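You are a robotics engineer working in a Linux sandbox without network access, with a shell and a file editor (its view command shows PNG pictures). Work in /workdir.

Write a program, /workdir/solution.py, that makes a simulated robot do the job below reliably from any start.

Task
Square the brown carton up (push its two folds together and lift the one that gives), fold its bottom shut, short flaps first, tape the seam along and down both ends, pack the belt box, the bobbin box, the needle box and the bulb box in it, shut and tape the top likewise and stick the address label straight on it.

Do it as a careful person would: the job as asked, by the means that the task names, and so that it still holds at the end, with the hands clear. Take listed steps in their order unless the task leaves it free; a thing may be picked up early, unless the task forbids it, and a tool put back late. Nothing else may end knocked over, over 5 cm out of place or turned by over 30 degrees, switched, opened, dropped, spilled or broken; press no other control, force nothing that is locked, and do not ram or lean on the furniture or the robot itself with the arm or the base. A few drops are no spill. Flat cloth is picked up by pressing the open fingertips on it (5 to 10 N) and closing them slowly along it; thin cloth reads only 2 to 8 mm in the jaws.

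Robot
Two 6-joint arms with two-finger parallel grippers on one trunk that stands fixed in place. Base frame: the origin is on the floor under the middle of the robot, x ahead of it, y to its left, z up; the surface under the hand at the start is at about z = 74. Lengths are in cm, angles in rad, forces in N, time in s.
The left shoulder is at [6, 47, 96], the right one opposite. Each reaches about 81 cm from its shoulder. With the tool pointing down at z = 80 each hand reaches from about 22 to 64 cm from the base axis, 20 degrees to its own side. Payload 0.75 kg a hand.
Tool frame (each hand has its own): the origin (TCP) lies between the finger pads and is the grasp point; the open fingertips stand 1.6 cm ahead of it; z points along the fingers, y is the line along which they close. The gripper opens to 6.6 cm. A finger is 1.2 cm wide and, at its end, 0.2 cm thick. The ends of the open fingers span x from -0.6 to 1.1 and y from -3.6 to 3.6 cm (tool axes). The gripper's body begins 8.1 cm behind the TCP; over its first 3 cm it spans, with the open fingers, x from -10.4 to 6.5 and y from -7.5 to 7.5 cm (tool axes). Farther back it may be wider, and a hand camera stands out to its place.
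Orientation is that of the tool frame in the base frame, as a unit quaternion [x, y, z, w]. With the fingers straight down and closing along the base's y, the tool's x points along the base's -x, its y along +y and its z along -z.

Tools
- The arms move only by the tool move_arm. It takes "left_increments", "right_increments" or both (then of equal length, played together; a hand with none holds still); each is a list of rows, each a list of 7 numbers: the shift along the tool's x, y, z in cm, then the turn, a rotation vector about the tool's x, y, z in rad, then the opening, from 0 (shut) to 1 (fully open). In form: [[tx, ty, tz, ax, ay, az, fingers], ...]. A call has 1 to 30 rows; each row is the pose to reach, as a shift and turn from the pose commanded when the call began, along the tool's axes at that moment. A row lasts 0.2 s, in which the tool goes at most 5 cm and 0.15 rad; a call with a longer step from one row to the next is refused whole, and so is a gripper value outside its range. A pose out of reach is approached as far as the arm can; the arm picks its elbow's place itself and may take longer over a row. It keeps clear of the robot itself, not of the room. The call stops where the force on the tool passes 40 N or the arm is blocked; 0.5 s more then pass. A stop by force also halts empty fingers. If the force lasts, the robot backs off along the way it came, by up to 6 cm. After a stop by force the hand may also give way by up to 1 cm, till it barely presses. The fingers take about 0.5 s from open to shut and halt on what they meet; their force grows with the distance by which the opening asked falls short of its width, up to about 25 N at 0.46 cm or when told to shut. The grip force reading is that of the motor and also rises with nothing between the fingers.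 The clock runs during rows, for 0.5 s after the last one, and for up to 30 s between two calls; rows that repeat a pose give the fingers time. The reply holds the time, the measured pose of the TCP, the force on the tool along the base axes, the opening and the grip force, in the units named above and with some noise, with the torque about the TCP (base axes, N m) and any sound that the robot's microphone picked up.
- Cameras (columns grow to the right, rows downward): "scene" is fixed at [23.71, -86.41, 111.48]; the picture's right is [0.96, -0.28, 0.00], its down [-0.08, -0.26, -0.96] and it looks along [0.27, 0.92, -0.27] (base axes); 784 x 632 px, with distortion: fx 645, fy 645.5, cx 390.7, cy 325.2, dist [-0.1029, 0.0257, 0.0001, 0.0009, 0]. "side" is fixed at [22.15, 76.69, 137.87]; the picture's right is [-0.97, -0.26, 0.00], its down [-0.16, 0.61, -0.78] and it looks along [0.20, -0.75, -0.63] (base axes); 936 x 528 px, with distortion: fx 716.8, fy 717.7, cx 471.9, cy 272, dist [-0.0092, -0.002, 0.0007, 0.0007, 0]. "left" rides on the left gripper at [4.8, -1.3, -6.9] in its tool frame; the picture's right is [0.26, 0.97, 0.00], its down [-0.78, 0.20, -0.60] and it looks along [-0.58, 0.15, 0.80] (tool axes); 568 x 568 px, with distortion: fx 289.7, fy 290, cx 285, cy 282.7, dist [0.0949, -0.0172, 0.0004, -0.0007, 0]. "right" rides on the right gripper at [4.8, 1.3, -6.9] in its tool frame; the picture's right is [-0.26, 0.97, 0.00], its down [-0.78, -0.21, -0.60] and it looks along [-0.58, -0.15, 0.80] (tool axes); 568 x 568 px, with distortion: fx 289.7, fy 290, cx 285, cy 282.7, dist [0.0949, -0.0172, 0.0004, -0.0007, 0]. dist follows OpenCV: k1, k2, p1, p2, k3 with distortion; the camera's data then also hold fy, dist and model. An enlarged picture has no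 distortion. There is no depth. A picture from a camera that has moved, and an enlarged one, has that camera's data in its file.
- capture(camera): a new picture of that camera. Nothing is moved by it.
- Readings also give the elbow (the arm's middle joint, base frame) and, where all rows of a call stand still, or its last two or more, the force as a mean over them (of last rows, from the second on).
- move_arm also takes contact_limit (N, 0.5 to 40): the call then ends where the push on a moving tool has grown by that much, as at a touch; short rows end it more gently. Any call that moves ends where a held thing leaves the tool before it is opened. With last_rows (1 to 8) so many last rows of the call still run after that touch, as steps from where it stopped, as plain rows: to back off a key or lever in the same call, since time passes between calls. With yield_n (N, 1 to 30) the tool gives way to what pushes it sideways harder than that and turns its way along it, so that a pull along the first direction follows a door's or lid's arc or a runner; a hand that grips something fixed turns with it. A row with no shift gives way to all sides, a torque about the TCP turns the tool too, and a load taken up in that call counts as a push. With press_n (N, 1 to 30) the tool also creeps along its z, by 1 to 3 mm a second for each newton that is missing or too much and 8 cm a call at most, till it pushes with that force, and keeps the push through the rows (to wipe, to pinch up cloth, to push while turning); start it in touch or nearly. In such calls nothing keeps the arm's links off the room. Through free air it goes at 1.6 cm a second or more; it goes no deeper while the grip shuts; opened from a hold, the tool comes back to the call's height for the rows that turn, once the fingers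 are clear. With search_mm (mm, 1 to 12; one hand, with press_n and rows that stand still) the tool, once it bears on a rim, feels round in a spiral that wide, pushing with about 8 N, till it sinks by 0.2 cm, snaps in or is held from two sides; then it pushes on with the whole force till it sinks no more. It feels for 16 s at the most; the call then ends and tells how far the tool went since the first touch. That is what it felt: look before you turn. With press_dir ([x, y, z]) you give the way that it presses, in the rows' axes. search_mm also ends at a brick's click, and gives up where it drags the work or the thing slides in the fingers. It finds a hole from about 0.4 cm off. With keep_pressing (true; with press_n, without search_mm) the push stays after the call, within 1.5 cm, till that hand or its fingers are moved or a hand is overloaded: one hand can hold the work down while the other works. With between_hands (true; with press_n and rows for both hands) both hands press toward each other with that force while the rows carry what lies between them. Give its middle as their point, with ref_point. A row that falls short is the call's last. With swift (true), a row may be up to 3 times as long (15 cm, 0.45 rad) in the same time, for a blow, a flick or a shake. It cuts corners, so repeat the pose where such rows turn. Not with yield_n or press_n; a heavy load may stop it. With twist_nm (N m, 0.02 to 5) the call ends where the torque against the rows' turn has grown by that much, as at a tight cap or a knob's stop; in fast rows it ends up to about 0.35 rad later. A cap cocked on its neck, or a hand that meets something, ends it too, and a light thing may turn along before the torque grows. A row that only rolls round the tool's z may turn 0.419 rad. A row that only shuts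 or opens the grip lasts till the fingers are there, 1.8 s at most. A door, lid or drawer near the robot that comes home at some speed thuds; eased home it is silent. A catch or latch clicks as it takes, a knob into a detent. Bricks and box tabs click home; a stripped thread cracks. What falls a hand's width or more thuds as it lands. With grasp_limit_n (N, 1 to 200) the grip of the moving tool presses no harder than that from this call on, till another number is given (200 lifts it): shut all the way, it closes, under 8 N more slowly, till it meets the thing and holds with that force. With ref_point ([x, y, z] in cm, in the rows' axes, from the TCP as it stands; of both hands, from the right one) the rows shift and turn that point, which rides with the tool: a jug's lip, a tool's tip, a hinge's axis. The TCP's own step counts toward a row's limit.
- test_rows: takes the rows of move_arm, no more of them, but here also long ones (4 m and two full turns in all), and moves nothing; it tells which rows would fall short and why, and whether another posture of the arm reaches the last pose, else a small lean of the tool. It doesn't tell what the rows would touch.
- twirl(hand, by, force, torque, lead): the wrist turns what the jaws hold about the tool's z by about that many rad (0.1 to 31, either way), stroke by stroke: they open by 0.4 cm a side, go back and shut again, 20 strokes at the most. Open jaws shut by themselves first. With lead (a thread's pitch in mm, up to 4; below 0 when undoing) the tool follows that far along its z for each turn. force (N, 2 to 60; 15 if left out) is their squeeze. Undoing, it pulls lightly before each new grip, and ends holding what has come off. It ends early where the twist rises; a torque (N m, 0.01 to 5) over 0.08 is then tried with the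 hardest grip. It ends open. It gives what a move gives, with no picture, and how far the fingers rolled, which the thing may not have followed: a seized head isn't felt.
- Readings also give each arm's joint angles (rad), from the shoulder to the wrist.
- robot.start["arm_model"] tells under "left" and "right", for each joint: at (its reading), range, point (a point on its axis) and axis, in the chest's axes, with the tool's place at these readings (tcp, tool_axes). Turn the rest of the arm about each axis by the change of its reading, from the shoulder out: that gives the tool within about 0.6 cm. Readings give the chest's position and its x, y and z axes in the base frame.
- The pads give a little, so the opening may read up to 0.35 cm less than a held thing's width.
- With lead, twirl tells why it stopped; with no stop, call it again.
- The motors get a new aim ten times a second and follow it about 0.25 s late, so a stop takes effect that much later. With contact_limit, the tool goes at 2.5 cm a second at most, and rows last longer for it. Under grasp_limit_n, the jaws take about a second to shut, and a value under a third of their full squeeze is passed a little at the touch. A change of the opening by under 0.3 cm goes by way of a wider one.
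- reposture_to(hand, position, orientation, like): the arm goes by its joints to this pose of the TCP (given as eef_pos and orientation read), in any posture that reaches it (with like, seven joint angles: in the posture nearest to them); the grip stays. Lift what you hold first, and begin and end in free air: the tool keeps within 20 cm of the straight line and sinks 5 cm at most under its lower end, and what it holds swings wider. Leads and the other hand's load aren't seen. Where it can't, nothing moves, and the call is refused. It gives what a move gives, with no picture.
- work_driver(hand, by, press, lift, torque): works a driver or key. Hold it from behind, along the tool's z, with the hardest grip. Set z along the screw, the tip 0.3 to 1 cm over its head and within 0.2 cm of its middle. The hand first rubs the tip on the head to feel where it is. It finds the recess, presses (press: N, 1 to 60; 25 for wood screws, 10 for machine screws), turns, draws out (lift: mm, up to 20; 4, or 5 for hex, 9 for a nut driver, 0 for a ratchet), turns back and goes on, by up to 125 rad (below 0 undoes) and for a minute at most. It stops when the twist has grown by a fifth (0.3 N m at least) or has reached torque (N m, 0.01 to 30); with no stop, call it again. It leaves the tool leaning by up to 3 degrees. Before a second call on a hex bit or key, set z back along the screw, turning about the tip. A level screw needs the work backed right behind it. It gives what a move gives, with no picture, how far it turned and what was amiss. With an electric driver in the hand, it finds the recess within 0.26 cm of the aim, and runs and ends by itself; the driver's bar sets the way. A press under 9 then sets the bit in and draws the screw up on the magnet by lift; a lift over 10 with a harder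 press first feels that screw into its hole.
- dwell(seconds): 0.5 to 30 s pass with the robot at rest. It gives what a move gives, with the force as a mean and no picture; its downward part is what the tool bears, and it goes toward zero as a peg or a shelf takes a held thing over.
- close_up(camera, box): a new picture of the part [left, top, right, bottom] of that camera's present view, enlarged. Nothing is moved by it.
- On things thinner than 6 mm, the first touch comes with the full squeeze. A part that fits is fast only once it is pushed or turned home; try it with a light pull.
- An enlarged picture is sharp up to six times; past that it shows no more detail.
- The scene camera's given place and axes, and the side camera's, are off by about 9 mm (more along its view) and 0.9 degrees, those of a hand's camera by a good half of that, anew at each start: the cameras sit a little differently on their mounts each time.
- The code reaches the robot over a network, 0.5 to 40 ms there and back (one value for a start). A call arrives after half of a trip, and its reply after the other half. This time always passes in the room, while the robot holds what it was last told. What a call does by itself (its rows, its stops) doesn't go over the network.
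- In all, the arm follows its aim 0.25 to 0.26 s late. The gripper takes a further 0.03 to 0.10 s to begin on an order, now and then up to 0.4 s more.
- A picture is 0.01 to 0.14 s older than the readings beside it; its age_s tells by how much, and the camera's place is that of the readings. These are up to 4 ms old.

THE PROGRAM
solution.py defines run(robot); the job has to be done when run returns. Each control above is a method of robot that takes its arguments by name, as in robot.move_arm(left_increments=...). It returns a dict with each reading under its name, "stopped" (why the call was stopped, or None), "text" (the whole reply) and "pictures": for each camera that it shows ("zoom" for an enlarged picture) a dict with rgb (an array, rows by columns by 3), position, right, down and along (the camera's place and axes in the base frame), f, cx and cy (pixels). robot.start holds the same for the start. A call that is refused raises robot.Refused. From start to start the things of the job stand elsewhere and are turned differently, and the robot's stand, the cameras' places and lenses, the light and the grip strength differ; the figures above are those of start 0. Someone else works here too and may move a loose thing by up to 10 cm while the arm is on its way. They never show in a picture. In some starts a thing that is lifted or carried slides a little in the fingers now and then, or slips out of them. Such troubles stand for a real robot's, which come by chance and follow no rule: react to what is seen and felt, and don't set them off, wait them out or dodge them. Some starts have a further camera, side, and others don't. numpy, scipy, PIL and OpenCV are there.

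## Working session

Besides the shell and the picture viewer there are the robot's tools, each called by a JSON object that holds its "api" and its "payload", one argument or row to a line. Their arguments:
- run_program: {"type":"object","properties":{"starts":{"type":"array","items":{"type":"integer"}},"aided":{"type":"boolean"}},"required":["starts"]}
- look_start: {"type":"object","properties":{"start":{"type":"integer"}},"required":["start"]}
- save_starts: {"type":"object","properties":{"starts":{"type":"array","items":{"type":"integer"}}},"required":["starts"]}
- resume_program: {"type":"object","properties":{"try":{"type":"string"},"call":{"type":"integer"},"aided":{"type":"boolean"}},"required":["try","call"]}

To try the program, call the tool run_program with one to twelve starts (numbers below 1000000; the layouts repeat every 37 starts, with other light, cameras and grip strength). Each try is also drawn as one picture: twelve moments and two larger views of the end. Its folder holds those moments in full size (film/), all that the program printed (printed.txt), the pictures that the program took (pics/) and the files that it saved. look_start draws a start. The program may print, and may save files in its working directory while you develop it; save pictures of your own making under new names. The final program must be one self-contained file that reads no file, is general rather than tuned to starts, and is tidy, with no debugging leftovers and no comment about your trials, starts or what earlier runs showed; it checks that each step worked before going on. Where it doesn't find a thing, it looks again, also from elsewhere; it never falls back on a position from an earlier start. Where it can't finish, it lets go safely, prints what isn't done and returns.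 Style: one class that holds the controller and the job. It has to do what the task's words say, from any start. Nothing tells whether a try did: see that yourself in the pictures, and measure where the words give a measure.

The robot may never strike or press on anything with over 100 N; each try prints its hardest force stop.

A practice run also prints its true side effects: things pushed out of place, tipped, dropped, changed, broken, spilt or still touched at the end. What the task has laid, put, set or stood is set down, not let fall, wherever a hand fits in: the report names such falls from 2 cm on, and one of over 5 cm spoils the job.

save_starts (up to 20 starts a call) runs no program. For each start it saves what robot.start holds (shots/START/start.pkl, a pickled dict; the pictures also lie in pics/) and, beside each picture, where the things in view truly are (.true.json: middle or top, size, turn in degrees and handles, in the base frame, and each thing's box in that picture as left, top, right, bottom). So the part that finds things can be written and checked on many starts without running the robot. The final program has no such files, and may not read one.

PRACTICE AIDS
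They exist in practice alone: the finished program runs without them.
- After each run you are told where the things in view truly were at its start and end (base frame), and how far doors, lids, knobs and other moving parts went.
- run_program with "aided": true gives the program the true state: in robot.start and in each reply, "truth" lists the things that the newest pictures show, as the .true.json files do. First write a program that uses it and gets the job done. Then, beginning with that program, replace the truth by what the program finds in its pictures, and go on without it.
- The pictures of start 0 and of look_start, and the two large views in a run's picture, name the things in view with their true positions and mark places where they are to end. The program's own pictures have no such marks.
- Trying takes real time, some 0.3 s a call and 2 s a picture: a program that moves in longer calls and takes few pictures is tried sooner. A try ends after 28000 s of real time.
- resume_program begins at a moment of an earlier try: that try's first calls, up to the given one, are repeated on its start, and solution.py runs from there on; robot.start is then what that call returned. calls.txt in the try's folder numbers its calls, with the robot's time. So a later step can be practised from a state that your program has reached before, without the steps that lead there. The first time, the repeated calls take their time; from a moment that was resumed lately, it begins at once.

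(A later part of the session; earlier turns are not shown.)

```bash
cd /workdir; ls; wc -l lib/*.py; cat solution.py
```

```text
an1.py
an2.py
an3.py
an4.py
an5.py
an6.py
an7.py
camerr.py
dry.py
layouts.py
lib
mont.py
pics
runs
shots
solution.py
start0
summ.py
tmp
    43 lib/base.py
   413 lib/core.py
    90 lib/ctl.py
   105 lib/dev.py
   118 lib/dj.py
    18 lib/dj_v1.py
   534 lib/job.py
    30 lib/job0.py
   175 lib/job_v1.py
   266 lib/job_v2.py
   388 lib/see.py
    26 lib/vis.py
  2206 total
import sys; sys.path.insert(0,'/workdir/lib')
from dj import *
def run(robot):
    c=DJ(robot);c.guns=1;c.shoot=('long free','held');c.drive('hold_flaps');K=c.carton()
    c.travel(RIGHT,K@gun_at(-15,2.5,-10)@inv(c.held),pace=.6,margin=1);c.settle(RIGHT)
    for at in((-15,2.5,-10),(-10.3,2.5,0),(-15,2.5,-20),(-15,-2,-20),(-15,-5,-20)):
        c.roll(K,(*at,0,0));c.mark('g');c.add(GUNS[-1][-1]['rgb'][::-1,::-1,::-1],'left')
    c.save('near');c.sheet()
```

```bash
cd /workdir; cat lib/core.py
```

```text
import re

import numpy as np
import cv2
from scipy.optimize import least_squares
from scipy.spatial.transform import Rotation

LEFT, RIGHT = HANDS = ("left", "right")
X, Y, Z = np.eye(3)
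TABLE = 74.0
JOINTS = [0, 1, 3, 4, 5, 6]
UPPER_ARM, FOREARM, HAND_LENGTH, ELBOW_OFFSET = 30.594, 30.0, 19.975, 0.1974
TOOL_IN_WRIST = np.array([[0.0, 0, 1], [0, 1, 0], [-1, 0, 0]])
JOINT_FRICTION = np.array([4.0, 9.5, 8.5, 3.0, 3.0, 6.0]) / 1000
JOINT_SAG = np.array([0.0, 3.5, 2.8, 7.0, 0.7, -2.5]) / 1000
JOINT_STIFFNESS = np.array([70.0, 190, 160, 40, 55, 20])
TIP = 1.6
FULL_GAP = 6.6
FINGER_POINTS = 24
rad = np.radians


class Stuck(Exception):
    pass


def unit(v):
    v = np.asarray(v, float)
    return v / np.linalg.norm(v)


def rot(v):
    return Rotation.from_rotvec(v).as_matrix()


def rotvec(R):
    return Rotation.from_matrix(R).as_rotvec()


def pose(p, R=None):
    T = np.eye(4)
    T[:3, 3] = p
    if R is not None:
        T[:3, :3] = R
    return T


def inv(T):
    return pose(-T[:3, :3].T @ T[:3, 3], T[:3, :3].T)


def apply(T, points):
    return np.asarray(points, float) @ T[:3, :3].T + T[:3, 3]


def shift(T, d):
    return pose(T[:3, 3] + d, T[:3, :3])


def turn_about(T, point, v):
    R = rot(v)
    return pose(point - R @ point, R) @ T


def axes(z, y):
    z = unit(z)
    y = unit(y - z * (z @ y))
    return np.c_[np.cross(y, z), y, z]


def blend(A, B, s):
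    return pose(A[:3, 3] + (B[:3, 3] - A[:3, 3]) * s, A[:3, :3] @ rot(rotvec(A[:3, :3].T @ B[:3, :3]) * s))


def span(A, B, distance, angle):
    """How far two poses are apart, in units of a distance or an angle, whichever is more."""
    return max(np.linalg.norm(B[:3, 3] - A[:3, 3]) / distance, np.linalg.norm(rotvec(A[:3, :3].T @ B[:3, :3])) / angle)


def camera_pose(picture):
    return pose(picture["position"], Rotation.from_matrix(np.c_[picture["right"], picture["down"], picture["along"]]).as_matrix())


def tip(p, R, side=0.0):
    """The tool pose that has the fingertips' middle, or a point `side` cm off it along y, at p."""
    return pose(np.asarray(p, float) - TIP * R[:, 2] - side * R[:, 1], R)


def spin(axis, angles):
    """Rotation matrices about a coordinate axis, one for each angle."""
    R = np.zeros(np.shape(angles) + (3, 3))
    i, j = (axis + 1) % 3, (axis + 2) % 3
    R[..., axis, axis] = 1
    R[..., i, i] = R[..., j, j] = np.cos(angles)
    R[..., j, i] = np.sin(angles)
    R[..., i, j] = -R[..., j, i]
    return R


def block(centre, size, R=None):
    return pose(centre, R), np.asarray(size, float) / 2


def grid(xs, ys, zs, radius=0.0):
    return [(x, y, z, radius) for x in xs for y in ys for z in zs]


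def hand_spheres(opening):
    """Points with radii that outline the gripper, in the tool frame."""
    gap = opening * FULL_GAP / 2
    spheres = []
    for back in (0.0, 1.5, 3.0, 5.0, 6.7):
        wide, inner, outer = 0.6 + 0.32 * back, gap + 0.1 * back, gap + 0.2 + 0.38 * back
        spheres += grid((-wide, wide), (-outer, -inner, inner, outer), (TIP - back,))
    spheres += grid((-2.5, 1.5), np.linspace(-7.5, 7.5, 7), (-7.1, -9.9))
    spheres += grid((4.0, 6.2), (-2.4, 0.0, 2.4), (-6.7, -8.9))
    spheres += grid((-11.0, -8.5, -6.0), (-2.7, 0.0, 2.7), (-9.1, -13.7))
    spheres += grid((0.0,), (0.0,), (-12.0, -15.0, -18.0, -20.0), 3.4)
    return np.array(spheres)


def block_distances(points, solids):
    """How far points are from each of some blocks, along the first axis of the result."""
    T, half = (np.array(part) for part in zip(*solids))
    d = np.abs((points.reshape(-1, 3) - T[:, None, :3, 3]) @ T[:, :3, :3]) - half[:, None]
    return (np.sqrt((np.maximum(d, 0) ** 2).sum(2)) + np.minimum(d.max(2), 0)).reshape(len(T), *points.shape[:-1])


class Arms:
    def __init__(self, robot):
        self.robot = robot
        self.last = robot.start
        chest = np.array(robot.start["chest position"])
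        model = robot.start["arm_model"]
        self.shoulder = {h: chest + model[h]["point"][1] for h in HANDS}
        self.sense = {h: np.sign(model[h]["axis"][0][2]) for h in HANDS}
        self.limits = np.array(model[LEFT]["range"])[JOINTS] + [0.02, -0.02]
        self.limits[4] = 0.2, 2.0
        self.limits[2, 0] = 0.4
        self.offset = {h: np.zeros(6) for h in HANDS}
        self.opening = {h: 1.0 for h in HANDS}
        self.load = {h: np.zeros((0, 4)) for h in HANDS}
        self.commanded, self.aim, self.drift, self.bias = {}, {}, {}, {}
        for h in HANDS:
            self.resync(h)
        self.mount = {h: inv(self.commanded[h]) @ camera_pose(robot.start["pictures"][h]) for h in HANDS}
        self.solids = {"table": block([70, 0, TABLE - 5], [94, 300, 10]),
                       "platform": block([-10, 0, 73.5], [57, 130, 20])}
        self.rng = np.random.default_rng(0)
        self.heard = []

    # ---- kinematics

    def chain(self, h, q):
        """Elbow, wrist, tool position and tool axes for joint angles q (any leading shape)."""
        q, s = np.asarray(q, float), self.sense[h]
        waist = spin(2, s * q[..., 0])
        elbow = self.shoulder[h] + UPPER_ARM * (waist @ spin(1, q[..., 1] + ELBOW_OFFSET))[..., 2]
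        fore = waist @ spin(1, q[..., 1] + q[..., 2] - np.pi / 2)
        wrist = elbow + FOREARM * fore[..., 0]
        R = fore @ spin(0, s * q[..., 3]) @ spin(1, q[..., 4]) @ spin(0, s * q[..., 5]) @ TOOL_IN_WRIST
        return elbow, wrist, wrist + HAND_LENGTH * R[..., 2], R

    def fk(self, h, q):
        return pose(*self.chain(h, q)[2:])

    def ik(self, h, T):
        """The joint angles that put the tool at the poses T, with the wrist bent forward; NaN where it is too far."""
        s, T = self.sense[h], np.asarray(T)
        x, y, z = np.moveaxis(T[..., :3, 3] - HAND_LENGTH * T[..., :3, 2] - self.shoulder[h], -1, 0)
        d = np.sqrt(x * x + y * y + z * z)
        d = np.where((d > 12) & (d < UPPER_ARM + FOREARM - 0.2), d, np.nan)
        q0 = s * np.arctan2(y, x)
        upper = np.arctan2(np.hypot(x, y), z) - np.arccos((UPPER_ARM ** 2 + d * d - FOREARM ** 2) / (2 * UPPER_ARM * d))
        bend = np.arccos((d * d - UPPER_ARM ** 2 - FOREARM ** 2) / (2 * UPPER_ARM * FOREARM))
        M = np.swapaxes(spin(2, s * q0) @ spin(1, upper + bend - np.pi / 2), -1, -2) @ T[..., :3, :3] @ TOOL_IN_WRIST.T
        Q = np.stack([q0, upper - ELBOW_OFFSET, bend + ELBOW_OFFSET, s * np.arctan2(M[..., 1, 0], -M[..., 2, 0]),
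                      np.arccos(np.clip(M[..., 0, 0], -1, 1)), s * np.arctan2(M[..., 0, 1], M[..., 0, 2])], -1)
        return (Q - self.offset[h] + np.pi) % (2 * np.pi) - np.pi + self.offset[h]

    def leeway(self, h, Q):
        """How far joint angles stay from their limits and from the stretched arm; negative if they are out of reach."""
        Q = Q - self.offset[h]
        return np.nan_to_num(np.minimum(Q - self.limits[:, 0], self.limits[:, 1] - Q).min(-1), nan=-1.0)

    def postures(self, h, T):
        q = self.ik(h, T)
        return [q] if self.leeway(h, q) > 0 else []

    def follow(self, h, poses, q=None, jump=0.7):
        """Joint angles along closely spaced poses, starting from q; None if the arm cannot follow them."""
        Q = self.ik(h, poses)
        if self.leeway(h, Q).min() > 0 and np.abs(np.diff(Q, axis=0, prepend=[Q[0] if q is None else q])).max() <= jump:
            return Q
        return None

    def loaded(self, h, T, force, point=(0, 0, TIP)):
        """The pose to aim at so that the soft arm, held at T by what it touches, pushes with this force at a tool point."""
        q = self.ik(h, T)
        if self.leeway(h, q) <= 0:
            raise Stuck(f"a pose is out of the {h} hand's reach")
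        p, R = self.chain(h, q + np.r_[np.eye(6) * 1e-4, np.zeros((1, 6))])[2:]
        p = p + R @ np.array(point, float)
        return self.fk(h, q + (p[:6] - p[6]) / 1e-2 @ force / JOINT_STIFFNESS)

    def read_pose(self, h):
        return pose(self.last[h + "_eef_pos"], Rotation.from_quat(self.last[h + "_orientation"]).as_matrix())

    def joints(self, h):
        coarse, fine = np.array(self.last[h + "_joint angles"])[JOINTS], self.ik(h, self.read_pose(h))
        return (fine if np.abs(fine - coarse).max() < 0.03 else coarse) + self.offset[h]

    def at(self, h):
        return self.fk(h, self.joints(h))

    def goal(self, h):
        return self.fk(h, self.aim[h])

    def tip_at(self, h, side=0.0):
        return apply(self.at(h), [0, side, TIP])

    def gap(self, h):
        return self.last[h + "_finger_gap"]

    def resync(self, h):
        self.commanded[h], self.aim[h] = self.read_pose(h), self.joints(h)
        self.drift[h], self.bias[h] = np.zeros(6), np.zeros(6)

    # ---- clearance

    def body(self, h, Q, opening=None, load=None):
        """Centres (poses x points x 3) and radii of the spheres that outline an arm and its load."""
        elbow, wrist, p, R = self.chain(h, np.atleast_2d(Q))
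        spheres = np.r_[hand_spheres(self.opening[h] if opening is None else opening), self.load[h] if load is None else load]
        hand = p[:, None] + np.einsum("nij,kj->nki", R, spheres[:, :3])
        along = np.linspace(0, 0.85, 6)[None, :, None]
        arm = elbow[:, None] * (1 - along) + wrist[:, None] * along
        return np.concatenate([hand, arm], 1), np.r_[spheres[:, 3], np.full(6, 3.4)]

    def gaps(self, h, Q, ignore=(), opening=None, touch=(), solids=None, load=None):
        """The least distances to the solids and to the other arm, for each row of joint angles; the fingers may `touch` some."""
        points, radii = self.body(h, Q, opening, load)
        solids = {name: solid for name, solid in (solids or self.solids).items() if not name.startswith(ignore)}
        distances = block_distances(points, solids.values()) - radii
        gaps = {name: d[:, FINGER_POINTS * name.startswith(touch):].min(1) for name, d in zip(solids, distances)}
        if "arm" not in ignore:
            there, sizes = self.body(HANDS[h == LEFT], self.aim[HANDS[h == LEFT]])
            d2 = (points ** 2).sum(2)[:, :, None] + (there ** 2).sum(2)[:, None] - 2 * points @ there.transpose(0, 2, 1)
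            gaps["arm"] = (np.sqrt(np.maximum(d2, 0)) - radii[:, None] - sizes).min((1, 2)) - 1.0
        return gaps

    def clearance(self, h, Q, ignore=(), **options):
        return np.min(list(self.gaps(h, Q, ignore, **options).values()), 0)

    def rate(self, h, way, ignore=("arm",), **options):
        """How roomy a way through some poses is, in cm; nearness to the joints' limits counts like nearness to a solid."""
        Q = self.ik(h, way)
        leeway = self.leeway(h, Q).min()
        if leeway <= 0 or (len(Q) > 1 and np.abs(np.diff(Q, axis=0)).max() > 1.5):
            return -99.0
        return min(8 * leeway, self.clearance(h, Q, ignore, **options).min())

    def best(self, options, *ratings, enough=1.5):
        """The option whose worst rating is highest, and that rating; of those with enough, the first."""
        choice, highest = None, -np.inf
        for option in options:
            worst = enough
            for rating in ratings:
                if worst > highest:
                    worst = min(worst, rating(option))
            if worst > highest:
                choice, highest = option, worst
            if highest >= enough:
                break
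        return choice, highest

    def plan(self, h, target, margin=2.0, ignore=()):
        """A path by the joints from the present aim to the target angles that keeps clear of everything."""
        start = self.aim[h]
        weights = np.array([55, 55, 40, 18, 22, 12.0])
        ends = self.clearance(h, [start, target], ignore)

        def line(a, b):
            return np.linspace(a, b, int(np.linalg.norm((b - a) * weights) / 1.5) + 2)

        def free(a, b):
            Q = line(a, b)
            need = np.full(len(Q), margin)
            for end, gap in zip((start, target), ends):
                need = np.minimum(need, gap - 0.15 + 0.15 * np.linalg.norm((Q - end) * weights, axis=1))
            return np.all(self.clearance(h, Q, ignore) >= need)

        def raised(q):
            T, options = self.fk(h, q), [[]]
            for d in (Z * 6, -T[:3, 2] * 6 + Z * 2, Z * 14, -T[:3, 2] * 8 + Z * 12, Z * 24 - X * 4):
                path = self.follow(h, [shift(T, d * s) for s in (0.25, 0.5, 0.75, 1)], q)
                if path is not None and free(q, path[-1]):
                    options.append([path[-1]])
            return options

        def length(nodes):
            return np.linalg.norm(np.diff(nodes, axis=0) * weights, axis=1).sum()

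        if free(start, target):
            return [target]
        routes = [([start] + a, b + [target]) for a in raised(start) for b in raised(target)]
        for head, tail in sorted(routes, key=lambda r: length(r[0] + r[1])):
            if free(head[-1], tail[0]):
                return head[1:] + tail
        for attempt in range(400):
            head, tail = routes[self.rng.integers(len(routes))]
            via = (head[-1] + tail[0]) / 2 + self.rng.normal(size=6) * [0.3, 0.3, 0.3, 0.5, 0.5, 0.7] * (0.5 + attempt / 300)
            via = np.clip(via - [0, 0.2, 0, 0, 0, 0], *self.limits.T)
            if self.clearance(h, via, ignore)[0] > margin and free(head[-1], via) and free(via, tail[0]):
                return head[1:] + [via] + tail
        raise Stuck(f"no free way for the {h} hand")

    # ---- motion

    def call(self, name, **arguments):
        reply = getattr(self.robot, name)(**arguments)
        if "left_eef_pos" in reply:
            self.last = reply
            self.heard += [sound for line in re.findall(r"heard: (.*)", reply["text"]) for sound in line.split(", ")]
        return reply

    def motor_pose(self, h, q):
        """The pose to command so that the soft, rubbing joints come to the true angles q."""
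        self.drift[h] = np.clip(self.drift[h] + (q - self.aim[h]) / 0.002, -1, 1)
        self.aim[h] = q
        return self.fk(h, q - self.offset[h] + JOINT_FRICTION * self.drift[h] - JOINT_SAG + self.bias[h])

    def play(self, paths, hold=0, **options):
        """Runs rows of true joint angles, for one hand or both; tells whether they ran to their end."""
        rows = [{h: self.commanded[h] for h in paths}]
        for i in range(max(len(Q) for Q in paths.values()) + hold):
            before, after = rows[-1], {h: self.motor_pose(h, Q[min(i, len(Q) - 1)]) for h, Q in paths.items()}
            parts = int(max(span(before[h], after[h], 4.9, 0.147) for h in paths)) + 1
            rows += [{h: blend(before[h], after[h], (k + 1) / parts) for h in paths} for k in range(parts)]
        for chunk in np.array_split(rows[1:], np.ceil((len(rows) - 1) / 30)):
            steps = {h: [inv(self.commanded[h]) @ row[h] for row in chunk] for h in paths}
            reply = self.call("move_arm", **options, **{
                h + "_increments": [[*map(float, S[:3, 3]), *map(float, rotvec(S[:3, :3])), float(self.opening[h])] for S in steps[h]]
                for h in paths})
            self.commanded.update(chunk[-1])
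            if reply["stopped"]:
                for h in paths:
                    self.resync(h)
                return False
        return True

    def settle(self, *hands, within=0.15):
        """Takes out what is left of the tracking error of hands that stand in free air."""
        for attempt in range(3):
            astray = [h for h in hands if span(self.at(h), self.goal(h), within, 0.02) > 1]
            if not astray:
                return
            for h in astray:
                error = np.clip(self.aim[h] - self.joints(h), -0.04, 0.04)
                moves = np.abs(error) > 0.0015
                self.bias[h] = self.bias[h] + error * moves * np.where(error * self.drift[h] < 0, 0.5, 1.0)
                self.drift[h] = np.where(moves, np.sign(error), self.drift[h])
            self.play({h: [self.aim[h]] for h in astray})

    def creep(self, h, *poses):
        """Goes on in short steps, each corrected by the tracking error of the one before."""
        for T in poses:
            self.bias[h] = self.bias[h] + np.clip(self.aim[h] - self.joints(h), -0.02, 0.02)
            self.move(**{h: T}, speed=3)

    def move(self, left=None, right=None, speed=8.0, turn=0.6, hold=0, grip=None, **options):
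        """Moves the tools on straight lines through true poses; lists for both hands keep in step."""
        ways = {h: list(way) if isinstance(way, list) else [way] for h, way in zip(HANDS, (left, right)) if way is not None}
        for h, opening in (grip or {}).items():
            self.opening[h] = opening
            ways.setdefault(h, [self.goal(h)])
        legs = max(len(way) for way in ways.values())
        ways = {h: [self.goal(h)] + way + way[-1:] * (legs - len(way)) for h, way in ways.items()}
        rows = np.max([[span(a, b, speed, turn) / 0.2 for a, b in zip(way, way[1:])] for way in ways.values()], 0)
        marks = np.r_[0, np.cumsum(rows + 1e-6)]
        times = np.interp(np.linspace(0, marks[-1], int(np.ceil(marks[-1])) + 1)[1:], marks, np.arange(legs + 1))
        for refinement in range(4):
            paths = {h: self.follow(h, [blend(way[i], way[i + 1], t - i) for t in times for i in [min(int(t), legs - 1)]], self.aim[h], 2.0)
                     for h, way in ways.items()}
            if any(Q is None for Q in paths.values()):
                raise Stuck("a hand cannot follow its way")
            jumps = np.max([np.abs(np.diff(np.r_[[self.aim[h]], Q], axis=0)).max(1) for h, Q in paths.items()], 0) > 0.3
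            if not jumps.any():
                break
            times = np.sort(np.r_[times, ((np.r_[0, times[:-1]] + times) / 2)[jumps]])
        else:
            raise Stuck("a hand's way twists its wrist")
        return self.play(paths, hold, **options)

    def travel(self, h, target, opening=None, margin=2.0, ignore=(), pace=1.0):
        """Goes through free air to a pose or to joint angles."""
        if np.shape(target) == (4, 4):
            options = self.postures(h, target)
            if not options:
                raise Stuck(f"a pose is out of the {h} hand's reach")
            target = min(options, key=lambda q: np.abs(q - self.aim[h]).sum())
        if opening is not None:
            self.opening[h] = opening
        nodes = [self.aim[h]] + self.plan(h, target, margin, ignore)
        self.bias[h] = self.bias[h] * 0.5
        Q = np.concatenate([np.linspace(a, b, 60) for a, b in zip(nodes, nodes[1:])])
        p, R = self.chain(h, Q)[2:]
        turned = np.linalg.norm(rotvec(R[:-1].transpose(0, 2, 1) @ R[1:]), axis=1)
        cost = np.max([np.linalg.norm(np.diff(p, axis=0), axis=1) / 4.0, turned / 0.135, np.abs(np.diff(Q, axis=0)).max(1) / 0.2], 0)
        marks = np.r_[0, np.cumsum(cost / pace + 1e-9)]
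        times = np.linspace(0, marks[-1], int(np.ceil(marks[-1])) + 1)[1:]
        if not self.play({h: np.array([np.interp(times, marks, column) for column in Q.T]).T}):
            raise Stuck(f"the {h} hand met something on its way")
```

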